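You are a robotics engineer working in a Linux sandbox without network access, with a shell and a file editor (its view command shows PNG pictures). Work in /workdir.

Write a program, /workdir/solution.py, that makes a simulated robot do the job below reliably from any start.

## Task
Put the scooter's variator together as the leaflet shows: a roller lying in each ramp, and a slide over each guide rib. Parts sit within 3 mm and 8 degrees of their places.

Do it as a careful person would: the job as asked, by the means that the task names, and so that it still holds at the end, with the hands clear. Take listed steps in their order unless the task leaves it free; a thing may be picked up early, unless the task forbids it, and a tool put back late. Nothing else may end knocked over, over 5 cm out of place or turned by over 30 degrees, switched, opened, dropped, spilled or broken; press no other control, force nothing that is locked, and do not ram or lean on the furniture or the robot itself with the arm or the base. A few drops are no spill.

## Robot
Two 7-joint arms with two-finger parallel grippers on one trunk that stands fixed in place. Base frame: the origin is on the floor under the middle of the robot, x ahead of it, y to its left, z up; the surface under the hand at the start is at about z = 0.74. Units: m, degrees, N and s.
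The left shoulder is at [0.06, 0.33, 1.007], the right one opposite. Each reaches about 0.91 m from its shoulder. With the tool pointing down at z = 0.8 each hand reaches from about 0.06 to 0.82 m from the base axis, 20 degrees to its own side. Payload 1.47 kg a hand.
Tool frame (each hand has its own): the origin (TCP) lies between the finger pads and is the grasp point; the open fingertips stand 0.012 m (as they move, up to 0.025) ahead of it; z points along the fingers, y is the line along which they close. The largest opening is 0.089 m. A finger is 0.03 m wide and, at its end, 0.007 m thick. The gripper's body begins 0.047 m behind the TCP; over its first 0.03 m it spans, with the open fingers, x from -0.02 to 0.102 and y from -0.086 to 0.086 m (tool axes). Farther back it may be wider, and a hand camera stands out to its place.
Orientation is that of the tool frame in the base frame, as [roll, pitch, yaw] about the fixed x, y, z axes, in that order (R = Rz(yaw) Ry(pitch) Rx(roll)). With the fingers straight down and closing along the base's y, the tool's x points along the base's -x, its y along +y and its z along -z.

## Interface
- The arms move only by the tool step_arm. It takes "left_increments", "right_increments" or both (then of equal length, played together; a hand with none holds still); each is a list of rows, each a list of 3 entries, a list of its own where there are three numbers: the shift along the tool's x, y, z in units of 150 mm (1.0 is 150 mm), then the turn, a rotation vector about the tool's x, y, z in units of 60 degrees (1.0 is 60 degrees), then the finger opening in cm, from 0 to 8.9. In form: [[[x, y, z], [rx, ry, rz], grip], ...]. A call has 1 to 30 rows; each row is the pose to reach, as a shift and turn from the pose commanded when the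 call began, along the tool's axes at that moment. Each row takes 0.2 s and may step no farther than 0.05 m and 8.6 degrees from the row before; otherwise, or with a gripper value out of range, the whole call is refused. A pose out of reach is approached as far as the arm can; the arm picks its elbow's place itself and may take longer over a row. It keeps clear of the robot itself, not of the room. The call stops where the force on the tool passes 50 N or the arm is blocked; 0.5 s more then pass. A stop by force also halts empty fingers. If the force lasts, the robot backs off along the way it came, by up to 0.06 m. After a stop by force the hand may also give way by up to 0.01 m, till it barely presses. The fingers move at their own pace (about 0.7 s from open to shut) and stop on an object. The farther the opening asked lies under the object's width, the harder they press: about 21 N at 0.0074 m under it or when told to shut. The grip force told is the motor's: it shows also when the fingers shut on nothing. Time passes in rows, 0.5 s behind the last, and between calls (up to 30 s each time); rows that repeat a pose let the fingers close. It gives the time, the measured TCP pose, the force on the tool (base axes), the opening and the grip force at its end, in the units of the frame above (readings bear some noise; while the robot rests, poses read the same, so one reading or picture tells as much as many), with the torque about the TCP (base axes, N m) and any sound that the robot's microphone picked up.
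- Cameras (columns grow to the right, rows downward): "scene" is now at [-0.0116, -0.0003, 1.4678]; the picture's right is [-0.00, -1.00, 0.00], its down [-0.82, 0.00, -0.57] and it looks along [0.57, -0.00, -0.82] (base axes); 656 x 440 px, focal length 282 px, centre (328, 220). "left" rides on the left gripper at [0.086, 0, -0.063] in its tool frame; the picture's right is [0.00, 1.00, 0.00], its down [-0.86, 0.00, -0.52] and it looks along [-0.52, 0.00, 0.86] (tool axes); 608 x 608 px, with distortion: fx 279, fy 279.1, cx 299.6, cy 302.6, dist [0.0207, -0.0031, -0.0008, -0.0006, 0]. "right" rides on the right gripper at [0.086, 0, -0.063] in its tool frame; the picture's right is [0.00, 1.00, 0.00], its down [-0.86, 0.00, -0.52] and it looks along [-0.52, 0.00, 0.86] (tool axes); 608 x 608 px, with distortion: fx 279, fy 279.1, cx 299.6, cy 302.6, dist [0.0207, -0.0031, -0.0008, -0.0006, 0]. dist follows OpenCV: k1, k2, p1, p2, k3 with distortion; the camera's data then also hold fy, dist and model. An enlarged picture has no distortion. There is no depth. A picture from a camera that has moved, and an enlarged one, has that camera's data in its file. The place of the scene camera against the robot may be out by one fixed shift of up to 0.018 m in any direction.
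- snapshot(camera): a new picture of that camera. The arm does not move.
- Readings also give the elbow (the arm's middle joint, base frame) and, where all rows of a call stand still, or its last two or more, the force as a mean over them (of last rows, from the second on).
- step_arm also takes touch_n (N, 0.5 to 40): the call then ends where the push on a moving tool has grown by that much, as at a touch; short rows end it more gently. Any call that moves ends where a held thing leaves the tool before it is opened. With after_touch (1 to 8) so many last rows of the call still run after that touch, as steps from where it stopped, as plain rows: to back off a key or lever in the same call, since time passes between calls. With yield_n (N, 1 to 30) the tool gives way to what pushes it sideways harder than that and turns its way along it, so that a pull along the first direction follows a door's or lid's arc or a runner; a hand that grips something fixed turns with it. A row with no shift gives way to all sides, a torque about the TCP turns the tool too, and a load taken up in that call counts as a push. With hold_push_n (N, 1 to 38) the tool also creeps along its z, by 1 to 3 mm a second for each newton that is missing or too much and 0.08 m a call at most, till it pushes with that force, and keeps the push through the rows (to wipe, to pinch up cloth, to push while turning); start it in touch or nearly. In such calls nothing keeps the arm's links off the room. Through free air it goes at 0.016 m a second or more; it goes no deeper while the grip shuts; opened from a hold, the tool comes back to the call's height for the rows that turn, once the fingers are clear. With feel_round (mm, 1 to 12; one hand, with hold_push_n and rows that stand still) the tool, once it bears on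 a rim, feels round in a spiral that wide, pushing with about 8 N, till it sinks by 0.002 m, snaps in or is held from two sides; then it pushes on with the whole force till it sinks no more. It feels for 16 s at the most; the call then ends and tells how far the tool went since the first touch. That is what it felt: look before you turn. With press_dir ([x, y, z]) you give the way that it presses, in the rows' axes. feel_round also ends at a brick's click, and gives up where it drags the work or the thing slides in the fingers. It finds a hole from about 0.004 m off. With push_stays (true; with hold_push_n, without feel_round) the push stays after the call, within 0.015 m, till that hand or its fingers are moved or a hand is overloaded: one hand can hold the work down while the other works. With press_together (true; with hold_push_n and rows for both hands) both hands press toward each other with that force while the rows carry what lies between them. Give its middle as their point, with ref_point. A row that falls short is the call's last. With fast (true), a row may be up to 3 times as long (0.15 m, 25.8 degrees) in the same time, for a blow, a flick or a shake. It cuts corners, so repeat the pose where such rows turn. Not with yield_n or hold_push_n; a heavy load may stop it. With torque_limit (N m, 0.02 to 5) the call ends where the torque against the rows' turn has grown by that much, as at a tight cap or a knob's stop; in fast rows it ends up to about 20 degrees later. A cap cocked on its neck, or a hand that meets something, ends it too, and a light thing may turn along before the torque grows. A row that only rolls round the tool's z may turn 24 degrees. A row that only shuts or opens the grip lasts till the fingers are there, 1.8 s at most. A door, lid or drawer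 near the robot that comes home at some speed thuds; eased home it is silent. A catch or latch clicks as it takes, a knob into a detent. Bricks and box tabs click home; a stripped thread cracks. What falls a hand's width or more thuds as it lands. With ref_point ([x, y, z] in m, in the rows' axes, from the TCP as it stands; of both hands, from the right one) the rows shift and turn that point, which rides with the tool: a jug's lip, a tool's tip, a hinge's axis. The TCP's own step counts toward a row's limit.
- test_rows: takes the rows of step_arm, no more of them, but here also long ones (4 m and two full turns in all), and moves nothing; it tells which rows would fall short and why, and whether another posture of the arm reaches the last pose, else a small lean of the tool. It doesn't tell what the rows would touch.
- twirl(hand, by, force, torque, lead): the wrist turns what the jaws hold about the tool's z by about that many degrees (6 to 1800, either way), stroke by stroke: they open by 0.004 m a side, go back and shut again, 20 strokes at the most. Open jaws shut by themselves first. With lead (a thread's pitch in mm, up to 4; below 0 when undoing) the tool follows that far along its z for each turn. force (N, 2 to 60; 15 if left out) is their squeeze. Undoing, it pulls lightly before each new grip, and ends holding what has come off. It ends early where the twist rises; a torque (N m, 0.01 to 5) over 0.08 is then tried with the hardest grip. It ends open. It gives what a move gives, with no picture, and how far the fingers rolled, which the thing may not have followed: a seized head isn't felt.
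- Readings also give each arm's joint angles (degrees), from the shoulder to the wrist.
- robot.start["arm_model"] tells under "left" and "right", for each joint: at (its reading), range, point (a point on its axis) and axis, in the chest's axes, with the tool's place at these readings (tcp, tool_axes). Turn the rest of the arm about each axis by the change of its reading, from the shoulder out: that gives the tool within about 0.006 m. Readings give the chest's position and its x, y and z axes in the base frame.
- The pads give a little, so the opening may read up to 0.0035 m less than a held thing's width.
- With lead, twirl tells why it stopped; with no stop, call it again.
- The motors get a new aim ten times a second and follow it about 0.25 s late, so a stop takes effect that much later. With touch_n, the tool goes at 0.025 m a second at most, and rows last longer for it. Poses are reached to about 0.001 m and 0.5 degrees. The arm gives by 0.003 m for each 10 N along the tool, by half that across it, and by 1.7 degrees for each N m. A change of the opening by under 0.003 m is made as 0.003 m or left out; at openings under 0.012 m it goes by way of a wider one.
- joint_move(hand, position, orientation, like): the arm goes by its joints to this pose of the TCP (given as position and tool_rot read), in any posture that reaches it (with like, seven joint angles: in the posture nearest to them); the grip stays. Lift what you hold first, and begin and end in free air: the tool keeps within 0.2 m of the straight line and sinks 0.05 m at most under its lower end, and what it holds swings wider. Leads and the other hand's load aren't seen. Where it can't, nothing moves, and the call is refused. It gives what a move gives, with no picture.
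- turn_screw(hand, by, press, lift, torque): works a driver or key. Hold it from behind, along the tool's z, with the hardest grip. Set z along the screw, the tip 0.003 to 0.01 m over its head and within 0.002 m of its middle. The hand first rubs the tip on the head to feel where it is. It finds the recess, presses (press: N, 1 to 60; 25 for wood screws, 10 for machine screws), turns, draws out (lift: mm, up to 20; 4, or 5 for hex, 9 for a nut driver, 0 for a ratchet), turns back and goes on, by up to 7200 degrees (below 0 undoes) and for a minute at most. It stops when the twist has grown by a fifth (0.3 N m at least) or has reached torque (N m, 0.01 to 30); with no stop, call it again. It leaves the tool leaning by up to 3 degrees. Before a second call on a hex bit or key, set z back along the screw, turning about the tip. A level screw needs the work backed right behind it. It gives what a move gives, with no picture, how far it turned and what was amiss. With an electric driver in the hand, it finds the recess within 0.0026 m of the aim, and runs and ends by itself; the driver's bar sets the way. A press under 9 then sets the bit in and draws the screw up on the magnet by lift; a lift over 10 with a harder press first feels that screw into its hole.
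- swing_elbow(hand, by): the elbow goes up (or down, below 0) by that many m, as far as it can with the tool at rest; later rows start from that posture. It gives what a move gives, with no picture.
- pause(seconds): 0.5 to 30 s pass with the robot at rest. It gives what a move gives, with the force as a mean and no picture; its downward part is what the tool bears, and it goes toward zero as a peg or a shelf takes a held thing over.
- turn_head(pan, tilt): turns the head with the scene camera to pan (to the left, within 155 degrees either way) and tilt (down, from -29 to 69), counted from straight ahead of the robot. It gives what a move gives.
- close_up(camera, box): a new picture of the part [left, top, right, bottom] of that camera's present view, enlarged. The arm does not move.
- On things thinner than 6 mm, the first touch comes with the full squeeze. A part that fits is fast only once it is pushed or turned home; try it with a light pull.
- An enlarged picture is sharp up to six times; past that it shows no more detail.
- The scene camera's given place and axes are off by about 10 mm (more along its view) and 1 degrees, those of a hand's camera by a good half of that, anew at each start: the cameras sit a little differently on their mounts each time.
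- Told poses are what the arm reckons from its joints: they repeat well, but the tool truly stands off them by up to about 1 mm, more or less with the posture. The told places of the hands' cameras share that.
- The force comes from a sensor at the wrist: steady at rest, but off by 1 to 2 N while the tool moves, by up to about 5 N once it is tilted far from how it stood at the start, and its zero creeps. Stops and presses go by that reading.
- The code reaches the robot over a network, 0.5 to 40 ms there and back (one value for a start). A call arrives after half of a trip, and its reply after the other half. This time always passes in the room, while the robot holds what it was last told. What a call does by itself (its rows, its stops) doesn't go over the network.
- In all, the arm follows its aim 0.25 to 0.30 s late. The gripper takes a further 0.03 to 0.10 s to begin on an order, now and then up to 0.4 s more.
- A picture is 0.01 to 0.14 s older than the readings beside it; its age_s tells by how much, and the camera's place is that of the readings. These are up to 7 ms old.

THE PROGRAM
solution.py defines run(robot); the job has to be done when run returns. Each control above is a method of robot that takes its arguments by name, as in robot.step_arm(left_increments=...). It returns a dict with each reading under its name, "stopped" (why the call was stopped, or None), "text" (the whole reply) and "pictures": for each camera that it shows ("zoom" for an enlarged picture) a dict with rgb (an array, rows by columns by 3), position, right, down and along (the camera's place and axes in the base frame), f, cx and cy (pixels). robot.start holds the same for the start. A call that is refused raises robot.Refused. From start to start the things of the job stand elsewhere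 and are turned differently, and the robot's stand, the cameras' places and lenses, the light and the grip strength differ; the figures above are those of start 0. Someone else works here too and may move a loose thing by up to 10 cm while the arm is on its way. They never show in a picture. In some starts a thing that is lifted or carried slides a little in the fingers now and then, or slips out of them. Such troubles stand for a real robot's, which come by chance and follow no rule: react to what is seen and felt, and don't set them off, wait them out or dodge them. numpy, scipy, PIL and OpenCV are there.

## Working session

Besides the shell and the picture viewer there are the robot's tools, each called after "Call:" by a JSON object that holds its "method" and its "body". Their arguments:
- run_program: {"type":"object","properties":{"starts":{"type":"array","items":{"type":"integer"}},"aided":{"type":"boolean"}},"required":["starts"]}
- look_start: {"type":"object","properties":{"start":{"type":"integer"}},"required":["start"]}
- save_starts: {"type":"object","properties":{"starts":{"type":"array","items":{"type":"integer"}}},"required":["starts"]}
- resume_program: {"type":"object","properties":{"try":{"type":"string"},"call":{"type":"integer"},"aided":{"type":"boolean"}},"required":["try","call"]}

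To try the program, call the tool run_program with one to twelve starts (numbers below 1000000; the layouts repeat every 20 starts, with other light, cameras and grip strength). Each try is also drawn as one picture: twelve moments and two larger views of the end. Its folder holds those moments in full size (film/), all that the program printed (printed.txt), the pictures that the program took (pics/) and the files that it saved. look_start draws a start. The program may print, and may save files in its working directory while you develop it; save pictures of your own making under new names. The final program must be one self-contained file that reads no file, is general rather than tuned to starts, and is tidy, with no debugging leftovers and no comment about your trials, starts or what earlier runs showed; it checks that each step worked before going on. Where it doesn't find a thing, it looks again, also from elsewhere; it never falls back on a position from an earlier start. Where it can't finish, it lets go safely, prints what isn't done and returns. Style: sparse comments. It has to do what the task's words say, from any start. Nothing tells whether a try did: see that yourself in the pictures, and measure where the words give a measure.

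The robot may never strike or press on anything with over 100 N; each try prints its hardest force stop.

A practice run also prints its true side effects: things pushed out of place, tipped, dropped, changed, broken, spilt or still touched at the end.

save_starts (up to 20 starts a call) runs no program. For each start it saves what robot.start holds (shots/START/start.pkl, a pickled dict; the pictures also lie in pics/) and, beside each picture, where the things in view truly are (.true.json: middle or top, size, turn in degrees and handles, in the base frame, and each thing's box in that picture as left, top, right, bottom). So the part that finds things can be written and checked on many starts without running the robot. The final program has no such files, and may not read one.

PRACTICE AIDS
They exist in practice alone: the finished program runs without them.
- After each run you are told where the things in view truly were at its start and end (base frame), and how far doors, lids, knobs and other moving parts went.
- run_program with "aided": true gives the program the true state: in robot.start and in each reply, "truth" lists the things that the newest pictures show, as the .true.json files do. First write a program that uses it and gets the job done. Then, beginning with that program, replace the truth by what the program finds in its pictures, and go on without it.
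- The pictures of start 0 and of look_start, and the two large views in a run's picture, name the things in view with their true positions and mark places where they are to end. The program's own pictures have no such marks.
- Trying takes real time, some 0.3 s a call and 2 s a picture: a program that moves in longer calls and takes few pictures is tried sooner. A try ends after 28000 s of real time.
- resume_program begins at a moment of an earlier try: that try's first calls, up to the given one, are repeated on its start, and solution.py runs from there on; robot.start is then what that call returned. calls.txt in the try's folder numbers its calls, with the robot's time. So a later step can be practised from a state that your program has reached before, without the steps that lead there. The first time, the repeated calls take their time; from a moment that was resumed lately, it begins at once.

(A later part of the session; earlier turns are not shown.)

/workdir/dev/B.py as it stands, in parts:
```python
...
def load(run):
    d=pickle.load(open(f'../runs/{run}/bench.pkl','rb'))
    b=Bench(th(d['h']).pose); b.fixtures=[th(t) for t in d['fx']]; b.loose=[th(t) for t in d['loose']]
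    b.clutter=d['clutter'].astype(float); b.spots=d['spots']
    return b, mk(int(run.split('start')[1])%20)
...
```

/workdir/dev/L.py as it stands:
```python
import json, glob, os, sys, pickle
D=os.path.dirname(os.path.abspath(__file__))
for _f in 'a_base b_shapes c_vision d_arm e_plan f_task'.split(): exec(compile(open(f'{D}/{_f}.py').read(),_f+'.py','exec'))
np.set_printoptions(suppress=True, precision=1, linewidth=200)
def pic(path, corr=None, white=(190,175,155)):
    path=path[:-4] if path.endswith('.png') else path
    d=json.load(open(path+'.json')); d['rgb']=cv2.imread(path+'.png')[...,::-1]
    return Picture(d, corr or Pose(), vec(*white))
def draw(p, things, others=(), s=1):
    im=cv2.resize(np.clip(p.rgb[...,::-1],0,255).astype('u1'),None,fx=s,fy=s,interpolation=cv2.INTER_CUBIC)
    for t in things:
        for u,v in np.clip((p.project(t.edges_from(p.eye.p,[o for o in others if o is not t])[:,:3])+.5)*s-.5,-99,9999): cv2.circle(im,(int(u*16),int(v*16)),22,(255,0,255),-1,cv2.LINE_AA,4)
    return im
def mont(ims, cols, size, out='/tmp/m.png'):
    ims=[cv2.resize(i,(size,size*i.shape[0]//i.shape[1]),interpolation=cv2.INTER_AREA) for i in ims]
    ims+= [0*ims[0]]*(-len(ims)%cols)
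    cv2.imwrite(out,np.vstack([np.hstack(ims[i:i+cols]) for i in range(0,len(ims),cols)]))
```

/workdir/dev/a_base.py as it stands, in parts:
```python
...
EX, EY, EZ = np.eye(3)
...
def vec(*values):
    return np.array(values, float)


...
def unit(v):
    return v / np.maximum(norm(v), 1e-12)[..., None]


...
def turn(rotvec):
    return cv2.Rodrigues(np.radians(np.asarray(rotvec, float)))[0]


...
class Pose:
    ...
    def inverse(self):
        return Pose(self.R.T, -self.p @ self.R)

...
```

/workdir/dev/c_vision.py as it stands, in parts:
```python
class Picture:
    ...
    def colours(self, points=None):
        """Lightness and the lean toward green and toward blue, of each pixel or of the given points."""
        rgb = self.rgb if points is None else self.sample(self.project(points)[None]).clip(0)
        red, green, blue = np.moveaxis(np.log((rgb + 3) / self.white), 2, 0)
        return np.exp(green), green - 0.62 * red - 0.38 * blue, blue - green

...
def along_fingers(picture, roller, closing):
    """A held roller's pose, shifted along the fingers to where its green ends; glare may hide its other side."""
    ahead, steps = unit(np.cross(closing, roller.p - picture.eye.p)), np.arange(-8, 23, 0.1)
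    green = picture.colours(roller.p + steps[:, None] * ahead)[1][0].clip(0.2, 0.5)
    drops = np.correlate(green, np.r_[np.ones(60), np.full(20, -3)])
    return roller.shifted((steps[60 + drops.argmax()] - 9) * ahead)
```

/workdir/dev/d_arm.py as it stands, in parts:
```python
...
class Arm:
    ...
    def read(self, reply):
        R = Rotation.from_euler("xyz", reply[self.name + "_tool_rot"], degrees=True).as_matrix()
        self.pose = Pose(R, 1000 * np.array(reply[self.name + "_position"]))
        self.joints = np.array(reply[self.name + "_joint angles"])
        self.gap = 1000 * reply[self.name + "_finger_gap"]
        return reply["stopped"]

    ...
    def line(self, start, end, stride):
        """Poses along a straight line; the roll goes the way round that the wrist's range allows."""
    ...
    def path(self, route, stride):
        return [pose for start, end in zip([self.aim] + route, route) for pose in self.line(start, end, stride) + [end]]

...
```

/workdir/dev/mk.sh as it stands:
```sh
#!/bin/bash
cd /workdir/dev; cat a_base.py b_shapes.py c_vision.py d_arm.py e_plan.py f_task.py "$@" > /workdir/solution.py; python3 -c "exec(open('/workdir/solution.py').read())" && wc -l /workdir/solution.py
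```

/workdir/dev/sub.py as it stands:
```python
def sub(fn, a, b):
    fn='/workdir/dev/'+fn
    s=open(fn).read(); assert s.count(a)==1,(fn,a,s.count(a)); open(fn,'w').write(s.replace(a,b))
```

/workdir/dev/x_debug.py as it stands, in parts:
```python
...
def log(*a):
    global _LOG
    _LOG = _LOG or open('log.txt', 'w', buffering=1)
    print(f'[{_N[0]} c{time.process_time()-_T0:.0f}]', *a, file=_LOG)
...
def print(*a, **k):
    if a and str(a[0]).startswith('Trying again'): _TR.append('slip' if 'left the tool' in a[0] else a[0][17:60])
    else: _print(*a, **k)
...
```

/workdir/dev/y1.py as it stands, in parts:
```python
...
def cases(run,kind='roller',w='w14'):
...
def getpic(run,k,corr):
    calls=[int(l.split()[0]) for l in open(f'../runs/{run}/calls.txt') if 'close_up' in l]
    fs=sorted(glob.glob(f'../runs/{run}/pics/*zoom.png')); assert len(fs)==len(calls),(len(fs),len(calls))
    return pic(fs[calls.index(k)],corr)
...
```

```bash
cd /workdir/dev; cat a_base.py b_shapes.py
```

```text
import heapq
from collections import namedtuple
from contextlib import suppress
from functools import lru_cache, reduce

import cv2
import numpy as np
from scipy import ndimage
from scipy.spatial.transform import Rotation

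# Lengths are in mm and angles in degrees.
EX, EY, EZ = np.eye(3)
DOWN = np.diag([-1.0, 1.0, -1.0])
NEVER = float("inf")
SURE = 0.62
SLACK = 2.4


class Trouble(Exception):
    pass


def vec(*values):
    return np.array(values, float)


def norm(v):
    return np.linalg.norm(v, axis=-1)


def unit(v):
    return v / np.maximum(norm(v), 1e-12)[..., None]


def wrap(angle, period=360):
    return (angle + period / 2) % period - period / 2


def heading(v):
    return np.degrees(np.arctan2(v[1], v[0]))


def angle_between(a, b):
    return np.degrees(np.arccos(np.clip(unit(a) @ unit(b), -1, 1)))


def turn(rotvec):
    return cv2.Rodrigues(np.radians(np.asarray(rotvec, float)))[0]


def turn_of(R):
    return Rotation.from_matrix(R).as_rotvec(degrees=True)


def swing(a, b):
    """The rotation vector of the shortest turn from direction a to direction b."""
    return unit(np.cross(a, b) + 1e-9 * EX) * angle_between(a, b)


def hand_axes(yaw, tilt=0.0):
    """Fingers down, turned by yaw; a positive tilt raises the camera's side."""
    return turn(EZ * yaw) @ DOWN @ turn(EY * tilt)


class Pose:
    def __init__(self, R=None, p=(0, 0, 0)):
        self.R = np.eye(3) if R is None else R
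        self.p = np.array(p, float)

    def __matmul__(self, other):
        return Pose(self.R @ other.R, self.R @ other.p + self.p)

    def __call__(self, points):
        return points @ self.R.T + self.p

    def local(self, points):
        return (points - self.p) @ self.R

    def inverse(self):
        return Pose(self.R.T, -self.p @ self.R)

    def shifted(self, by):
        return Pose(self.R, self.p + by)

    def near(self, other, distance, angle):
        return norm(other.p - self.p) < distance and norm(turn_of(other.R @ self.R.T)) < angle

    def toward(self, other, share):
        return Pose(turn(share * turn_of(other.R @ self.R.T)) @ self.R, self.p + share * (other.p - self.p))


MOUNT = Pose(np.array([[0, 1, 0], [-0.85585, 0, -0.51723], [-0.51723, 0, 0.85585]]).T, (86.3, 0, -62.85))


def fingertip(gap):
    """How far the fingertips stand ahead of the TCP at an opening."""
    return np.sqrt(55.5 ** 2 - (gap / 2 - 9) ** 2) - 30.47


def outline(corners, spacing):
    """Points along a line through corners; each row of edges holds a point and its direction."""
    edges = []
    for a, b in zip(np.array(corners, float), np.array(corners[1:], float)):
        count = max(1, round(norm(b - a) / spacing))
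        edges += [np.r_[a + (k + 0.5) / count * (b - a), unit(b - a)] for k in range(count)]
    return np.array(edges)


def rectangle(x, y, half_x, half_y, z, spacing):
    signs = [(1, 1), (-1, 1), (-1, -1), (1, -1), (1, 1)]
    return outline([(x + i * half_x, y + j * half_y, z) for i, j in signs], spacing)


def circle(radius, z, spacing, start=0, end=360):
    count = max(6, round(np.radians(end - start) * radius / spacing))
    a = np.radians(start + (np.arange(count) + 0.5) / count * (end - start))
    return np.c_[radius * np.cos(a), radius * np.sin(a), z + 0 * a, -np.sin(a), np.cos(a), 0 * a]


def mirrored(*edges):
    edges = np.vstack(edges)
    return np.r_[edges, edges * [1, -1, 1, 1, -1, 1]]


def placed(edges, pose):
    return np.c_[pose(edges[:, :3]), edges[:, 3:] @ pose.R.T]


def repeated(edges, angles):
    return np.vstack([placed(edges, Pose(turn(EZ * a))) for a in angles])


def spun(leans, step, period=360):
    return [turn(EZ * yaw) @ turn(lean) for lean in leans for yaw in range(0, period, step)]


def inside(*distances):
    """The signed distance to what lies inside several faces that stand square to each other."""
    return np.sqrt(sum(np.maximum(d, 0) ** 2 for d in distances)) + np.minimum(reduce(np.maximum, distances), 0)


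def either(*distances):
    return reduce(np.minimum, distances)


def between(value, low, high):
    return np.maximum(low - value, value - high)


def sector(x, y, count, first=0):
    """Coordinates along and beside the nearest of count spokes."""
    a = np.radians(wrap(np.degrees(np.arctan2(y, x)) - first, 360 / count))
    r = np.hypot(x, y)
    return r * np.cos(a), abs(r * np.sin(a))


class Shape:
    """A body's sharp edges, its barrels round z (radius, from, to) and the signed distance to it."""
    barrels = hands = ()
    grain = 0.6
    fill = 0.55
    leeway, slant, skew = 1, 0, 7

    def __init__(self, *edges):
        self.edges = np.vstack(edges)
        self.radius = norm(self.edges[:, :3]).max()

    def edges_from(self, eye):
        edges = [self.edges]
        for radius, low, high in self.barrels:
            aside = np.degrees(np.arccos(radius / max(radius, norm(eye[:2]))))
            side = outline([(radius, 0, low), (radius, 0, high)], 2 * self.grain)
            edges.append(repeated(side, heading(eye) + vec(aside, -aside)))
        return np.vstack(edges)


class Base(Shape):
    grain = 1.5

    def __init__(self):
        half = np.r_[rectangle(65, 0, 13, 9, 30, 5), mirrored(circle(6.2, 13, 4) + [73, 63, 0, 0, 0, 0])]
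        super().__init__(rectangle(0, 0, 85, 75, 8, 4), repeated(half, (0, 180)))

    def distance(self, x, y, z):
        x, y = abs(x), abs(y)
        return either(inside(x - 85, y - 75, z - 8), inside(np.hypot(x - 73, y - 63) - 6.5, z - 13),
                      inside(between(x, 52, 78), y - 9, z - 30), inside(np.hypot(x - 65, y) - 6.5, z - 35))


class Housing(Shape):
    grain = 0.9
    barrels = [(7, 46, 68)]
    ribs = (0, 120, 240)
    ramps = (30, 90, 150, 210, 270, 330)
    turns = spun([0 * EZ], 4, 120)

    def __init__(self):
        wall = mirrored(outline([(20, 8.65, 41), (46, 8.65, 41)], 4), outline([(20, 9.9, 41), (46, 9.9, 41)], 4))
        rib = mirrored(outline([(39, 2.07, 42), (39, 2.07, 58), (50.5, 2.07, 58), (50.5, 2.07, 46)], 2),
                       outline([(39, 0.86, 61), (50.5, 0.86, 61)], 2))
        super().__init__(circle(50.5, 46, 3), circle(47.5, 46, 3), circle(56, 24, 4), circle(50.5, 30, 6),
                         circle(13, 42, 3), circle(15.3, 42, 3), circle(5.5, 71, 2),
                         repeated(wall, self.ramps), repeated(rib, self.ribs))

    def distance(self, x, y, z):
        r = np.hypot(x, y)
        out, beside = sector(x, y, 6, 30)
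        rib_out, rib_beside = sector(x, y, 3)
        return either(np.maximum(inside(between(r, 12, 56), z - 30), 0.74 * (r - 56) + 0.68 * (z - 24)),
                      inside(between(r, 47.5, 50.5), z - 46), inside(between(r, 12.05, 16), z - 42),
                      np.maximum(inside(r - 7, z - 71), 0.7 * (r + z - 76.5)),
                      inside(between(r, 16, 48), between(beside, 8.65, 9.9), z - 41),
                      inside(between(r, 16, 48), beside - 9, 0.85 * (z - 30) - 0.53 * (out - 29.5)),
                      inside(between(rib_out, 39, 50.5), rib_beside - np.clip(25.3 - 0.4 * z, 0.9, 2.07), z - 61))


class Board(Shape):
    grain = 2.5

    def __init__(self, half_x, half_y, strips):
        self.blocks = [(0, 0, half_x, half_y, 9)] + strips
        super().__init__(*[rectangle(*block, 6) for block in self.blocks])

    def distance(self, x, y, z):
        return either(*[inside(abs(x - bx) - hx, abs(y - by) - hy, z - top) for bx, by, hx, hy, top in self.blocks])


class Leaflet(Shape):
    """A card that leans back; x runs up from its lower edge."""
    grain = 5.0
    turns = [turn(EZ * yaw) @ turn(-60 * EY) for yaw in range(-20, 21, 2)]

    def __init__(self, margin=0):
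        self.margin = margin
        super().__init__(rectangle(151.5, 0, 151.5, 214, 0, 12))

    def distance(self, x, y, z):
        return inside(between(x, 0, 303), abs(y) - 214 - self.margin, between(z, -190, 0)) - self.margin


class Fingers(Shape):
    def __init__(self, gap):
        self.half, self.tip = gap / 2, fingertip(gap)
        lines = [[(16.2, 6.97, -4.8), (16.2, 6.97, -20)], [(16.2, 2.5, -1.83), (16.2, 6.5, -1.83)],
                 [(-12, 0, -1), (12, 0, -1)], [(-13.98, 0, -6), (-13.98, 0, -38)],
                 [(9.79, 9.5, -12.42), (9.79, 12.5, -12.42)], [(8.6, 13.7, -14), (8.6, 13.7, -34)]]
        edges = [outline(line, norm(np.subtract(*line)) / 10) for line in lines]
        super().__init__(mirrored(np.vstack(edges) + [0, self.half, self.tip, 0, 0, 0]))
        self.radius += 10

    def distance(self, x, y, z):
        x, y, z = abs(x), abs(y) - self.half, z - self.tip
        return either(inside(x - 13.9, between(y, 0, 6.9), between(z, -45, -1)),
                      inside(x - 8, between(y, 6, 12.9), between(z, -60, -12)))


def flat_grips(axis, width, corners, seats):
    """The two grips along an axis, on faces that span these corners."""
    patch = outline(corners + corners[:1], 2)[:, :3]
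    return [Grip(side * axis, width, patch, seats) for side in (1, -1)]


def round_grips(width, low, high, seats):
    return [Grip(axis, width, np.linspace(low * EZ, high * EZ, 19), seats) for axis in AROUND]


# A part lists its grips, the turns that leave it the same, and its rests: which of its directions may point up on
# the table, with the number of quarter turns from there to the way it goes in.
Grip = namedtuple("Grip", "axis width patch seats")
AROUND = [R[:, 0] for R in spun([0 * EZ], 15)]
ROUND = spun([0 * EX, 180 * EX], 15)


class Sleeve(Shape):
    name = "sleeve"
    fill = 0.1
    barrels = [(12, -17, 17)]
    turns = [np.eye(3)] + spun([EX * 90], 10, 180) + spun([EX * 22], 45) + spun([EX * 45, EX * 70], 20)
    grips, bite = round_grips(24, -18, 18, True), 8
    symmetries = ROUND
    rests = [(EZ, 0), (-EZ, 0)] + [(up, 1) for up in AROUND]
    seats = [Pose(None, (0, 0, 29.2))]
    lowest_tip, hover, leeway = 44, 97, 32

    def __init__(self):
        super().__init__(*[circle(r, side * z, 2) for side in (1, -1) for r, z in ((12, 18), (7.3, 18), (11, 19), (8.3, 19))])

    def coloured(self, light, green, blue):
        return (light > 0.3) & (abs(green) < 0.06) & (blue > -0.12)

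    def distance(self, x, y, z):
        wall, end = between(np.hypot(x, y), 7.3, 12), abs(z) - 19
        return np.maximum(inside(wall, end), 0.7 * (wall + end + 1))


class Roller(Shape):
    name = "roller"
    grain = 0.5
    barrels = [(9, -5.5, 5.5)]
    turns = Sleeve.turns
    grips, bite = flat_grips(EZ, 14, list(circle(7.5, 0, 3)[:, :3]), True) + round_grips(18, -6, 6, False), 7
    symmetries = ROUND
    rests = [(EZ, 1), (-EZ, 1)] + [(up, 0) for up in AROUND]
    seats = [Pose(turn(EZ * a)) @ Pose(turn(EX * 90), (26, 0, 39.2)) for a in Housing.ramps]
    # The fingers just fit between spindle, sleeve and rib; leaning outward, they bring the roller deeper between the walls.
    hands = [Pose(turn(-90 * EX)) @ Pose(turn(lean * EY) @ hand_axes(yaw), (out, 0, up)) @ Pose(None, -fingertip(14) * EZ)
             for lean, out, up in ((15, -7, 9), (7, -5.5, 9), (0, -4.3, 9.7)) for yaw in (0, 180)]

    def __init__(self):
        super().__init__(*[circle(r, side * z, 1.5) for side in (1, -1) for r, z in ((9, 6), (8, 7), (6, 7), (2.4, 7))])

    def coloured(self, light, green, blue):
        return (green > 0.36) & (green + 0.6 * blue > 0.15)

    def distance(self, x, y, z):
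        wall, end = np.hypot(x, y) - 9, abs(z) - 7
        return np.maximum(inside(wall, end), 0.7 * (wall + end + 1))


class Plate(Shape):
    name = "ramp plate"
    grain = 1.2
    barrels = [(14, 1, 10)]
    turns = spun([0 * EX], 6, 120) + [R @ turn(EZ * a) for R in spun([EX * 12], 60) for a in range(0, 120, 6)]
    grips, bite = round_grips(28, 3, 10, True), 5
    symmetries = spun([0 * EZ], 120)
    rests = [(EZ, 0)]
    seats = [Pose(None, (0, 0, 51))]
    # A slide's taper can turn the plate only by a little.
    lowest_tip, hover, skew = 50, 80, 2.3

    def __init__(self):
        rims = [np.r_[circle(46, z, 3, 9, 111), mirrored(outline([(33.5, 0, z), (33.5, 6.75, z), (45.5, 6.75, z)], 1.5))]
                for z in (0, -3)]
        super().__init__(repeated(np.vstack(rims), Housing.ribs), circle(13.1, 11, 3), circle(14, 10, 3),
                         circle(8.1, 11, 3), circle(7.25, 10, 3), circle(14, 0, 3))

    def coloured(self, light, green, blue):
        return (between(green, 0.05, 0.3) < 0) & (blue < -0.4)

    def distance(self, x, y, z):
        r = np.hypot(x, y)
        out, beside = sector(x, y, 3)
        disc = np.maximum(between(r, 7.25, 46), -inside(33.5 - out, beside - 6.75))
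        wall = between(r, 7.25, 14)
        return either(inside(disc, between(z, -3, 0)), np.maximum(inside(wall, between(z, -3, 11)), 0.7 * (wall + z - 10)))


class Slide(Shape):
    """The slot opens toward x; the tapered stem points to -z."""
    name = "slide"
    fill = 0.35
    turns = spun([EY * a for a in (0, 90, 180, 270)] + [EX * 90, EX * 270], 12)
    grips = (flat_grips(EY, 17.7, [(-6.2, 0, -2.6), (4.5, 0, -2.6), (4.5, 0, 8.5), (-6.2, 0, 8.5)], True)
             + flat_grips(EX, 12.5, [(0, -6.5, -5.4), (0, 6.5, -5.4), (0, 6.5, 8.5), (0, -6.5, 8.5)], False)
             + flat_grips(EZ, 17, [(-4.5, -4.8, 0), (6.2, -4.8, 0), (6.2, 4.8, 0), (-4.5, 4.8, 0)], False))
    bite = 6.5
    symmetries = [np.eye(3)]
    rests = [(EZ, 0), (EX, 1), (-EX, 1), (EY, 1), (-EY, 1), (-EZ, 2)]
    seats = [Pose(turn(EZ * a)) @ Pose(None, (40.15, 0, 53.6)) for a in Housing.ribs]
    # The back of the slot has no chamfer, so the slide comes down onto its rib from a little inside.
    lowest_tip, hover, leeway, slant = 52.5, 75, 2.8, -1.1

    def __init__(self):
        back, front, top, neck, taper = -6.25, 6.25, 8.5, -2.6, -5.4
        lines = [[(back, 0, top), (back, 8.84, top), (4.55, 8.84, top), (4.55, 6.56, top), (front, 6.56, top),
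                  (front, 2.23, top), (-1.45, 2.23, top), (-1.45, 0, top)],
                 [(back, 8.84, top), (back, 8.84, neck), (4.55, 8.84, neck), (4.55, 8.84, top)],
                 [(back, 8.84, neck), (back, 6.56, neck), (back, 6.56, taper), (-4.55, 4.86, -top), (-4.55, 0, -top)],
                 [(-4.55, 4.86, -top), (front, 4.86, -top), (front, 6.56, taper), (front, 6.56, top)],
                 [(front, 4.86, -top), (front, 3.43, -top), (front, 2.23, taper), (front, 2.23, top)],
                 [(back, 0, taper), (back, 6.56, taper), (front, 6.56, taper)],
                 [(4.55, 8.84, neck), (4.55, 6.56, neck)]]
        super().__init__(mirrored(*[outline(line, 1.3) for line in lines]))

    def coloured(self, light, green, blue):
        return (light > 0.5) & (abs(green) < 0.06) & (blue > -0.16)

    def distance(self, x, y, z):
        y, taper = abs(y), np.maximum(-5.4 - z, 0) / 3.1
        stem = inside(between(x, 1.7 * taper - 6.25, 6.25), y - 6.56 + 1.7 * taper, abs(z) - 8.5)
        head = inside(between(x, -6.25, 4.55), y - 8.84, between(z, -2.6, 8.5))
        return np.maximum(either(stem, head), -inside(-1.45 - x, y - 2.23 - 1.2 * taper))


BASE, HOUSING, LEAFLET = Base(), Housing(), Leaflet()
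ORDER = SLEEVE, ROLLER, PLATE, SLIDE = Sleeve(), Roller(), Plate(), Slide()
BOARDS = [Board(75, 100, [(x + dx, y, 2, 10, 12) for x in (-35, 35) for dx in (-8.75, 8.75) for y in (-65, 0, 65)]),
          Board(80, 120, [(x, 62.5, 4, 35, 17) for x in (-22, 22)])]


class Thing:
    def __init__(self, shape, pose, score=0.0):
        self.shape, self.pose, self.score = shape, pose, score

    def distance(self, points):
        return self.shape.distance(*np.moveaxis(self.pose.local(points), -1, 0))

    def levelled(self):
        """The part set square where it nearly rests on a face; a round one gets a level x axis."""
        R = self.pose.R
        if self.shape.symmetries is ROUND:
            R = turn(EZ * (heading(R[:, 2]) + 90)) @ turn(EX * angle_between(R[:, 2], EZ))
        lean = min((swing(R @ up, EZ) for up, _ in self.shape.rests), key=norm)
        return Thing(self.shape, Pose(turn(lean) @ R if norm(lean) < 4 else R, self.pose.p), self.score)

    def sits_at(self, pose, distance):
        angle = self.shape.skew
        return any(self.pose.near(pose @ Pose(R), distance, angle + 7.5 * (self.shape.symmetries is ROUND))
                   and angle_between(self.pose.R[:, 2], pose.R @ R[:, 2]) < angle for R in self.shape.symmetries)

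    def hides(self, points, eye, margin=-0.06):
        rays = unit(eye - points)
        hidden = np.zeros(len(points), bool)
        depth = np.full(len(points), 0.4)
        live = np.flatnonzero(norm(np.cross(self.pose.p - points, rays)) < self.shape.radius + 2)
        limit = ((self.pose.p - points) * rays).sum(1) + self.shape.radius
        while len(live):
            gap = self.distance(points[live] + depth[live, None] * rays[live])
            hidden[live] = gap < margin
            depth[live] += np.maximum(gap, 0.5 + 0.05 * depth[live])
            live = live[~hidden[live] & (depth[live] < limit[live])]
        return hidden

    def edges_from(self, eye, others=()):
        edges = placed(self.shape.edges_from(self.pose.local(eye)), self.pose)
        edges = edges[norm(np.cross(edges[:, 3:], unit(eye - edges[:, :3]))) > 0.25]
        edges = edges[~self.hides(edges[:, :3], eye)]
        for other in others:
            edges = edges[~other.hides(edges[:, :3], eye)]
        return edges
```

```bash
cd /workdir/dev; cat > y8.py <<'E'
from y1 import *
# cache colour profiles along the fingers for all in-hand roller pictures
RUNS=sorted(os.path.basename(r) for r in glob.glob('../runs/02[569]_*'))
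u=vec(.7,0,.7); out=[]
for run in RUNS:
    txt=open(f'../runs/{run}/log.txt').read(); W=[vec(*x.split()) for x in re.findall(r'white\[(.*?)\]',txt)]
    for c in cases(run):
        _,k,arm,told,corr,before,after=c
        p=getpic(run,k,corr); p.white=W[arm=='right']; tool=p.told@told.inverse()
        g=tool@Pose(turn(EX*90),after)
        ahead,steps=unit(np.cross(tool.R[:,1],g.p-p.eye.p)),np.arange(-16,30,.1)
        prof=np.array([np.array(p.colours(g.p+y*tool.R[:,1]+steps[:,None]*ahead))[:,0] for y in (-4,0,4)])
        out.append((run,k,arm,prof))
pickle.dump(out,open('/tmp/prof.pkl','wb')); print(len(out))
E
python3 y8.py; cat > y9.py <<'E'
import pickle,numpy as np,matplotlib; matplotlib.use('Agg')
E
python3 -c "import matplotlib" 
```

```text
531Traceback (most recent call last):
  File "<string>", line 1, in <module>
    import matplotlib
ModuleNotFoundError: No module named 'matplotlib'
```

```bash
cd /workdir/dev; cat > y9.py <<'E'
import pickle,numpy as np,cv2
P=pickle.load(open('/tmp/prof.pkl','rb'))
groups={}
for run,k,arm,prof in P: groups.setdefault((run,arm),[]).append(prof)
ims=[]
for (run,arm),ps in groups.items():
    im=np.full((160,230,3),255,'u1')
    for g in (0,.2,.5): cv2.line(im,(0,int(130-g*90)),(230,int(130-g*90)),(200,200,200))
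    cv2.line(im,(125,0),(125,160),(200,200,255))
    for p in ps[:40]:
        g=p[:,1].mean(0); cv2.polylines(im,[np.c_[np.arange(len(g))/2,130-g*90].astype('i4')],False,(0,110,0),1)
    cv2.putText(im,run[:3]+run[9:]+arm[0],(150,14),0,.45,(0,0,200)); ims.append(im)
ims+=[0*ims[0]]*(-len(ims)%7)
cv2.imwrite('/tmp/m.png',np.vstack([np.hstack(ims[i:i+7]) for i in range(0,len(ims),7)]))
E
python3 y9.py
```

```text
(no output)
```

View /tmp/m.png

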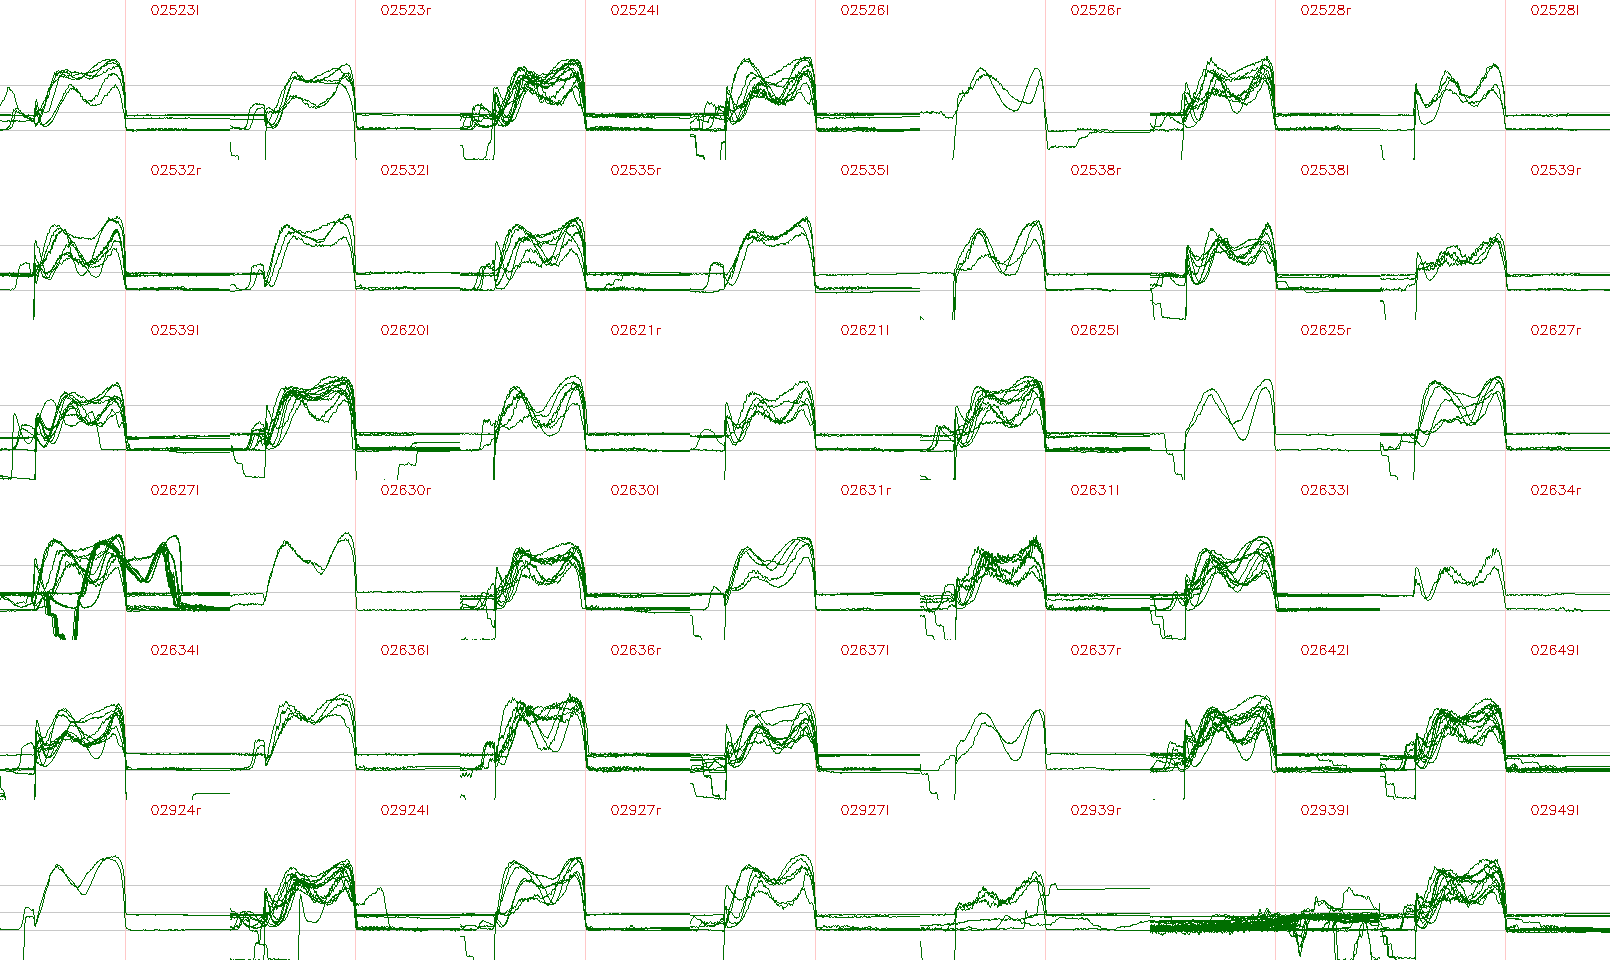

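```bash
cd /workdir/dev; ls ../runs/029_start39/pics | sed -n '1,4p;100,104p' ; ls ../runs/029_start39/pics | wc -l; grep -c close_up ../runs/029_start39/calls.txt; grep -n "calibrate\|measure_h" ../runs/029_start39/log.txt;  grep -n "calibrate\|measure_h" ../runs/025_start39/log.txt; grep -n "inspect" ../runs/029_start39/log.txt | sed -n 1,60p | cut -c1-150; tail -3 ../runs/029_start39/calls.txt | cut -c1-100; tail -2 ../runs/029_start39/log.txt | cut -c1-100
```

```text
000_left.json
000_left.png
000_right.json
000_right.png
103_zoom.png
1041_zoom.json
1041_zoom.png
1042_zoom.json
1042_zoom.png
884
437
3:[14 c6] calibrate True [-4.   1.   1.5] [-0.2  0.2  0.1]
5:[16 c8] measure_housing [486.4 -35.2 739. ] 30.0 white[187.9 170.  146.2] [195.7 176.7 154.3]
8:[26 c9] calibrate True [ 9.6 -1.9  0.8] [ 0.1 -0.2  0.6]
10:[28 c11] measure_housing [486.8 -35.1 739.2] 30.0 white[191.8 170.  140.6] [195.7 176.7 154.3]
3:[14 c8] calibrate True [-4.   1.1  1.5] [-0.1  0.2  0.1]
5:[16 c11] measure_housing [486.5 -34.9 739. ] 30.0 white[187.3 170.  146.3] [195.5 176.8 154.1]
8:[26 c12] calibrate True [ 9.4 -1.6  1.2] [ 0.3 -0.2  0.5]
10:[28 c15] measure_housing [487.4 -35.1 739.1] 30.1 white[191.  170.  140.5] [195.5 176.8 154.1]
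34:[45 c34]     inspect s0.88 c1.0 d [-0.1  0.1 -0.5] [-0.2 -0.2  0. ]
35:[45 c34] inspect held [ 0.1 -0.  34.5]
37:[47 c34]     inspect s0.89 c1.0 d [-0.  0.  0.] [ 0.  0. -0.]
38:[47 c34] inspect held [ 0.1 -0.1 34.4]
51:[63 c36]     inspect s0.89 c0.9 d [-0.1  0.3  0.3] [-0. -0. -0.]
52:[63 c36] inspect held [-8.9 -0.2 26.3]
54:[65 c36]     inspect s0.83 c0.8 d [0.3 0.4 0.5] [-0.  0. -0.]
55:[65 c36] inspect held [-8.4 -0.1 25.8]
68:[81 c38]     inspect s0.87 c0.9 d [-0.7 -0.7 -1. ] [-0. -0. -0.]
69:[81 c38] inspect held [-10.1  -0.3  27.6]
71:[83 c39]     inspect s0.91 c0.8 d [ 0.4 -0.   0.1] [-0.  0. -0.]
72:[83 c39] inspect held [-9.9 -0.2 27.4]
85:[100 c41]     inspect s0.69 c0.8 d [ 0.  -0.2 -0.2] [ 0. -0.  0.]
86:[100 c41] inspect held [-9.4  0.1 26.5]
88:[102 c42]     inspect s0.28 c0.6 d [ 0.6 -0.9  1.5] [-0. -0.  0.]
89:[102 c42] inspect held [-9.4  0.1 26.5]
91:[103 c42]     inspect s0.46 c0.5 d [-0.5  0.2 -0. ] [-0. -0. -0.]
92:[103 c42] inspect held [-9.4  0.1 26.5]
94:[104 c42]     inspect s0.32 c0.6 d [ 0.3 -0.4  0.3] [-0. -0.  0.]
95:[104 c42] inspect held [-9.4  0.1 26.5]
97:[105 c42]     inspect s0.37 c0.6 d [ 0.6 -1.   1.4] [-0. -0.  0.]
98:[105 c42] inspect held [-9.4  0.1 26.5]
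100:[106 c42]     inspect s0.47 c0.6 d [-0.5  0.2 -0.3] [-0. -0. -0.]
101:[106 c42] inspect held [-9.4  0.1 26.5]
103:[108 c42]     inspect s0.75 c0.8 d [0. 0. 0.] [-0. -0.  0.]
104:[108 c42] inspect held [-9.4  0.1 26.5]
116:[124 c44]     inspect s0.74 c0.7 d [-0.1  0.  -0.1] [-0.  0. -0.]
117:[124 c44] inspect held [-9.2  0.  26.5]
119:[126 c44]     inspect s0.32 c0.6 d [ 0.   0.1 -0.3] [-0. -0.  0.]
120:[126 c44] inspect held [-9.2  0.  26.5]
122:[127 c44]     inspect s0.32 c0.6 d [-0.1  0.3 -0.6] [ 0. -0.  0.]
123:[127 c44] inspect held [-9.2  0.  26.5]
125:[128 c44]     inspect s0.31 c0.6 d [ 0.1 -0.1  0.1] [ 0. -0.  0.]
126:[128 c44] inspect held [-9.2  0.  26.5]
128:[129 c44]     inspect s0.30 c0.6 d [-0.1  0.3 -0.2] [-0. -0.  0.]
129:[129 c44] inspect held [-9.2  0.  26.5]
131:[130 c44]     inspect s0.36 c0.6 d [ 0.4 -0.6  0. ] [ 0. -0.  0.]
132:[130 c44] inspect held [-9.2  0.  26.5]
134:[132 c45]     inspect s0.74 c0.9 d [-0.4  0.2 -0.4] [-0. -0. -0.]
135:[132 c45] inspect held [-9.6  0.1 27. ]
147:[148 c46]     inspect s0.64 c0.8 d [-0.2  0.5 -0.5] [ 0. -0.  0.]
148:[148 c46] inspect held [-9.6  0.  27.2]
150:[150 c46]     inspect s0.30 c0.6 d [ 0.1 -0.2  0.3] [-0. -0.  0.]
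151:[150 c46] inspect held [-9.6  0.  27.2]
153:[151 c46]     inspect s0.33 c0.5 d [-0.2  0.4  0.5] [-0. -0.  0.]
154:[151 c46] inspect held [-9.6  0.  27.2]
156:[152 c47]     inspect s0.31 c0.6 d [ 0.2 -0.4  0.6] [-0. -0.  0.]
157:[152 c47] inspect held [-9.6  0.  27.2]
159:[153 c47]     inspect s0.30 c0.6 d [ 0.1 -0.2  0.6] [-0. -0.  0.]
160:[153 c47] inspect held [-9.6  0.  27.2]
162:[154 c47]     inspect s0.44 c0.5 d [-1.1  1.2 -1.9] [ 0.  0. -0.]
163:[154 c47] inspect held [-9.6  0.  27.2]
165:[156 c47]     inspect s0.77 c1.0 d [-0.2  0.  -0.2] [0. 0. 0.]
166:[156 c47] inspect held [-9.8  0.1 27.4]
179:[172 c49]     inspect s0.66 c1.0 d [-1.1  1.  -1.4] [ 0. -0.  0.]
180:[172 c49] inspect held [-10.6   0.2  27.9]
182:[174 c49]     inspect s0.42 c0.6 d [-0.2  0.  -0.1] [0. 0. 0.]
183:[174 c49] inspect held [-10.6   0.2  27.9]
185:[175 c49]     inspect s0.43 c0.6 d [-0.3  0.1 -0.2] [0. 0. 0.]
186:[175 c49] inspect held [-10.6   0.2  27.9]
1128 1815.3 s step_arm
1129 1819.6 s joint_move
1130 1821.2 s step_arm
[1127 c224]     confirm s0.77 c1.0 d [-0.1  0.3  0. ] [-0.2 -0.  -0. ]
[1127 c224] note Slide r40.25 a0.4 z53.62 zaxis73.6/0.2 yaw-0.2 SEATED
```

```bash
cd /workdir/dev; python3 - <<'E'
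from sub import sub
sub('y1.py',"fs=sorted(glob.glob(f'../runs/{run}/pics/*zoom.png'))","fs=sorted(glob.glob(f'../runs/{run}/pics/*zoom.png'),key=lambda f:int(os.path.basename(f).split('_')[0]))")
E
python3 y8.py; cat > y9.py <<'E'
import pickle,numpy as np,cv2
P=pickle.load(open('/tmp/prof.pkl','rb'))
groups={}
for run,k,arm,prof in P: groups.setdefault((run,arm),[]).append(prof)
ims=[]
for key in [('029_start39','left'),('025_start39','left'),('026_start34','right'),('026_start27','left'),('025_start38','left'),('029_start24','left')]:
  for ch,(zero,gain) in enumerate([(230,300),(200,200),(100,200)]):
    im=np.full((240,460,3),255,'u1')
    for g in (0,.2,.5): cv2.line(im,(0,int(zero-g*gain)),(460,int(zero-g*gain)),(200,200,200))
    cv2.line(im,(250,0),(250,240),(200,200,255))
    for p in groups[key][:30]:
        g=p[:,ch].mean(0); cv2.polylines(im,[np.c_[np.arange(len(g)),zero-g*gain].astype('i4')],False,(0,110,0),1)
    cv2.putText(im,str(key)+str(ch),(150,14),0,.45,(0,0,200)); ims.append(im)
cv2.imwrite('/tmp/m.png',cv2.resize(np.vstack([np.hstack(ims[i:i+3]) for i in range(0,len(ims),3)]),None,fx=.85,fy=.85,interpolation=cv2.INTER_AREA))
E
python3 y9.py
```

```text
531
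```

View /tmp/m.png

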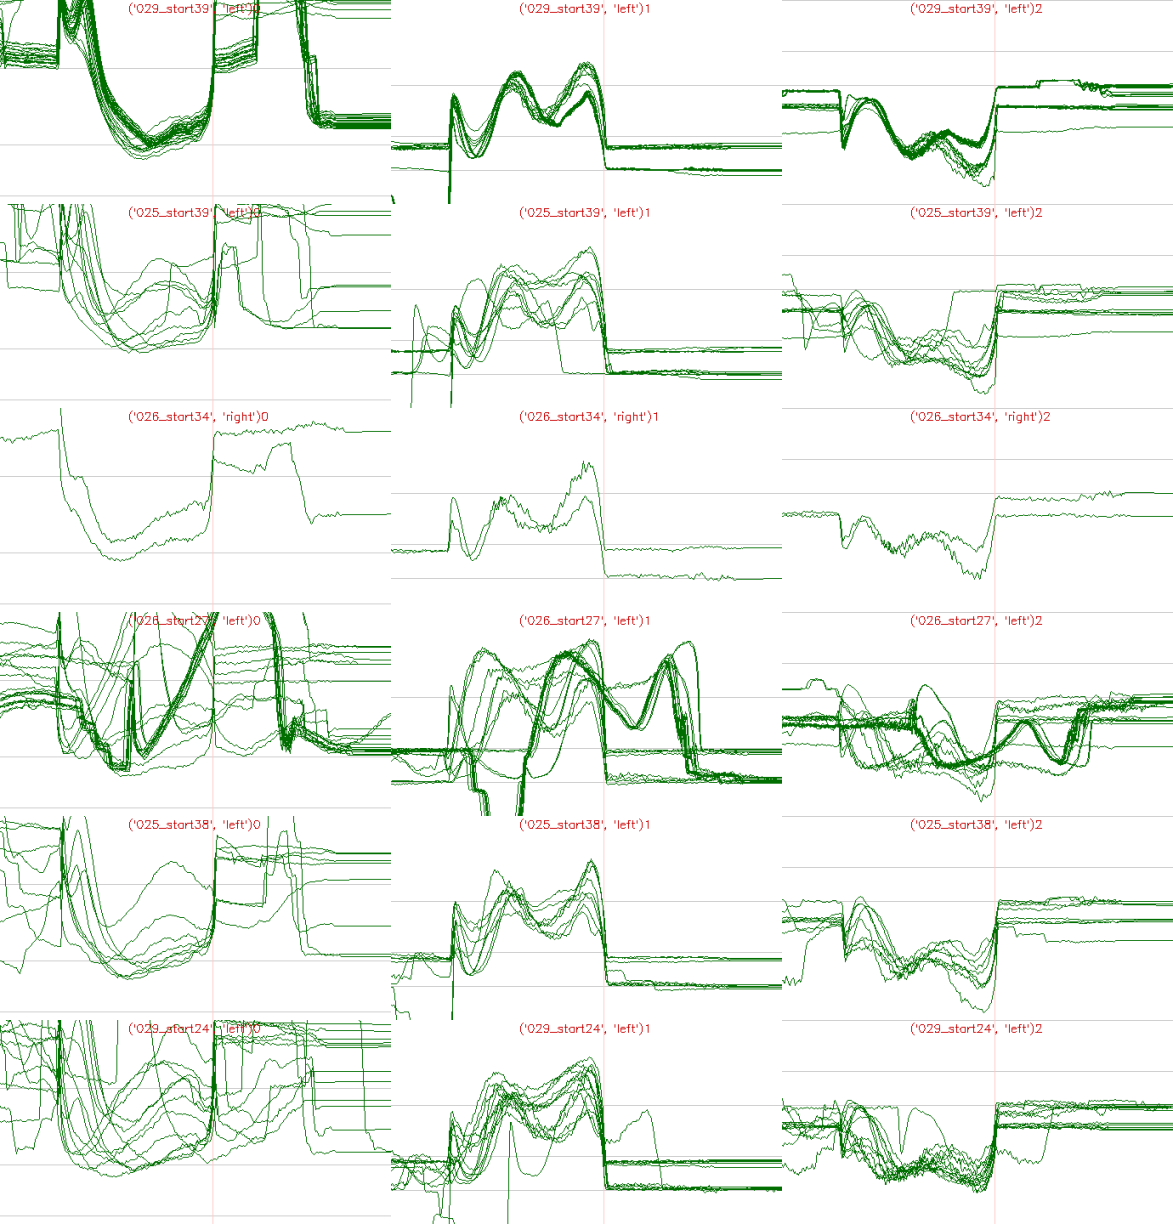

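```bash
cd /workdir/dev; cat > y10.py <<'E'
import pickle,numpy as np,itertools
P=pickle.load(open('/tmp/prof.pkl','rb'))
def est(g,lo,hi,a,b):
    d=np.correlate(g.clip(lo,hi),np.r_[np.full(a,1/a),np.full(b,-1/b)]); i=d.argmax()
    far=abs(np.arange(len(d))-i)>25
    pk=np.r_[True,d[1:]>=d[:-1]]&np.r_[d[:-1]>=d[1:],True]
    return a+i, d[far&pk].max(initial=0)/d[i]
V=list(itertools.product((0,.1,.15),(.3,.4,.5),(30,60,100,130),(10,20,40)))
E=np.array([[est(p[3][:,1].mean(0),*v) for p in P] for v in V])
ref=np.median(E[:,:,0],axis=0)
print([(p[0],p[1],r) for p,r in zip(P,ref) if abs(r-250)>10 and p[0]!='026_start27'])
R=[((abs(e[:,0]-ref)>8).sum(),np.percentile(e[:,1],[90,99,100]).round(2).tolist(),v,np.percentile(e[:,0]-250,[5,50,90]).tolist()) for v,e in zip(V,E)]
for r in sorted(R,key=lambda r:(r[0],r[1][2]))[:14]: print(r)
E
python3 y10.py
```

```text
[('025_start39', 102, np.float64(198.0)), ('029_start24', 142, np.float64(315.0))]
(np.int64(0), [0.03, 0.51, 0.71], (0.1, 0.3, 130, 40), [-1.0, 1.0, 2.0])
(np.int64(0), [0.27, 0.62, 0.72], (0.1, 0.3, 30, 40), [-5.0, 0.0, 2.0])
(np.int64(0), [0.02, 0.55, 0.72], (0.1, 0.4, 130, 40), [-1.0, 0.0, 2.0])
(np.int64(0), [0.03, 0.54, 0.74], (0, 0.5, 130, 40), [0.0, 1.0, 3.0])
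(np.int64(0), [0.03, 0.61, 0.74], (0.1, 0.5, 130, 40), [-1.0, 0.0, 2.0])
(np.int64(0), [0.3, 0.63, 0.76], (0, 0.4, 60, 40), [-1.0, 0.0, 2.0])
(np.int64(0), [0.38, 0.6, 0.77], (0, 0.4, 30, 40), [-5.0, -1.0, 1.0])
(np.int64(0), [0.02, 0.59, 0.77], (0.15, 0.3, 130, 40), [-3.0, 0.0, 2.0])
(np.int64(0), [0.51, 0.63, 0.81], (0, 0.5, 30, 10), [-1.0, 1.0, 2.0])
(np.int64(0), [0.64, 0.77, 0.81], (0.1, 0.5, 30, 10), [-3.0, 0.0, 2.0])
(np.int64(0), [0.02, 0.69, 0.82], (0.15, 0.4, 130, 40), [-3.0, 0.0, 2.0])
(np.int64(0), [0.07, 0.72, 0.83], (0.15, 0.5, 130, 40), [-3.0, 0.0, 2.0])
(np.int64(0), [0.32, 0.74, 0.84], (0, 0.3, 30, 40), [-3.0, 0.0, 2.0])
(np.int64(0), [0.11, 0.74, 0.84], (0, 0.3, 60, 40), [-1.0, 1.0, 2.0])
```

```bash
cd /workdir/dev; python3 - <<'E'
from sub import sub
sub('c_vision.py',"np.arange(-8, 23, 0.1)","np.arange(-15, 26, 0.1)")
sub('c_vision.py',".clip(0.2, 0.5)",".clip(0.1, 0.4)")
sub('c_vision.py',"np.r_[np.ones(60), np.full(20, -3)]","np.r_[np.ones(120), np.full(40, -3)]")
sub('c_vision.py',"steps[60 + drops","steps[120 + drops")
E
python3 - <<'E'
import pickle,numpy as np
exec(open('/workdir/dev/y10.py').read().split('V=list')[0])
e=np.array([est(p[3][1,1],.1,.4,120,40) for p in P]); print(np.percentile(e[:,1],[90,99,100]),[(p[0],p[1],r) for p,r in zip(P,e[:,0]) if abs(r-250)>10 and p[0]!='026_start27'])
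E
grep -n "slide down" -A6 ../runs/025_start39/log.txt | grep "plan\|feel" | cut -c1-190 | head -50
```

```text
[0.04797431 0.63533223 0.81339663] [('025_start39', 102, np.float64(197.0)), ('029_start24', 142, np.float64(314.0))]
214:[213 c88]   plan put a slide down cost3.1 0.0s [471.  -25.5 819.1] yaw-210 tilt-30 roll0 seatTrue clr1.1
218:[216 c89]   plan put a slide down cost2.3 0.0s [471.1 -25.  819. ] yaw-211 tilt-29 roll-0 seatTrue clr1.1
219-[218 c89] feel left3.4 err[-0.2 -0.6  3.4] F[-2.3, -1.5, 7.1] q[ 34.  30.  -9. 102.  31.  69.  40.]
223:[222 c90]   plan put a slide down cost2.3 0.0s [470.8 -25.2 818.8] yaw-210 tilt-29 roll-0 seatTrue clr1.1
224-[224 c90] feel left3.7 err[ 0.1 -0.5  3.7] F[-2.5, -0.8, 6.8] q[ 34.  30.  -9. 101.  30.  69.  40.]
228:[228 c90]   plan put a slide down cost2.4 0.0s [471.2 -25.3 819. ] yaw-211 tilt-29 roll-0 seatTrue clr1.2
229-[230 c90] feel left3.4 err[-0.8  0.2  3.3] F[-2.2, -0.9, 6.2] q[ 34.  30.  -8. 102.  30.  69.  40.]
233:[234 c91]   plan put a slide down cost2.5 0.0s [471.1 -25.7 818.9] yaw-210 tilt-29 roll-0 seatTrue clr1.2
234-[236 c91] feel left3.6 err[-0.4  0.1  3.5] F[-1.7, -0.9, 6.6] q[ 34.  30.  -8. 101.  30.  69.  40.]
238:[240 c92]   plan put a slide down cost15.9 0.0s [316.3 -32.9 772.7] yaw-225 tilt-29 roll-0 seatFalse clr5.5
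241:[242 c92]   plan put a slide down cost15.2 0.0s [316.  -32.5 772.6] yaw-225 tilt-29 roll-0 seatFalse clr5.5
242-[244 c92] feel left0.0 err[-0.9  0.4  0.7] F[-0.3, 0.4, 0.1] q[ 40.  12.  -2. 140.  47.  42.  43.]
244-[247 c92]   plan look there cost4.9 0.0s right [323.3 -17.  864.4] yaw-180 tilt0 roll0
246-[249 c93]   plan look there cost4.6 0.0s right [ 417.3 -255.4  872.7] yaw-200 tilt0 roll0
255:[258 c95]   plan put a slide down cost0.6 0.0s [487.3 -73.5 818.1] yaw-90 tilt0 roll0 seatTrue clr4.1
260:[261 c96]   plan put a slide down cost0.0 0.0s [487.1 -73.5 818.5] yaw-90 tilt-0 roll0 seatTrue clr4.0
261-[263 c96] feel left0.0 err[-0.5  0.2  0.2] F[-0.1, -0.2, 0.7] q[ 44.  18. -13. 121.   6.  42. -63.]
265-[267 c96]   plan look there cost4.9 0.0s right [291.    1.  864.1] yaw-60 tilt0 roll0
273:[276 c97]   plan put a slide down cost0.4 0.0s [452.3 -14.7 818.4] yaw-30 tilt-0 roll-0 seatTrue clr3.7
277:[279 c98]   plan put a slide down cost0.0 0.0s [452.3 -15.1 819. ] yaw-30 tilt-0 roll0 seatTrue clr3.5
278-[281 c98] feel left0.0 err[-0.   0.2  0.4] F[-0.1, 0.3, 0.1] q[  47.   18.   -8.  120.    4.   42. -114.]
282-[285 c98]   plan look there cost6.8 0.0s right [557.   -3.  862.2] yaw-40 tilt0 roll0
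291:[296 c101]   plan put a slide down cost0.9 0.0s [522.1 -15.  819.9] yaw-150 tilt-0 roll0 seatTrue clr5.2
295:[299 c102]   plan put a slide down cost0.0 0.0s [522.2 -13.8 819.7] yaw-150 tilt-0 roll0 seatTrue clr5.0
296-[301 c102] feel left0.0 err[-0.6 -0.5  0.5] F[-0.1, -0.3, 1.6] q[ 61.  34. -29. 101.  20.  51.  54.]
300-[305 c104]   plan look there cost12.2 1.9s left [507.9 -27.4 900.9] yaw-160 tilt0 roll0
```

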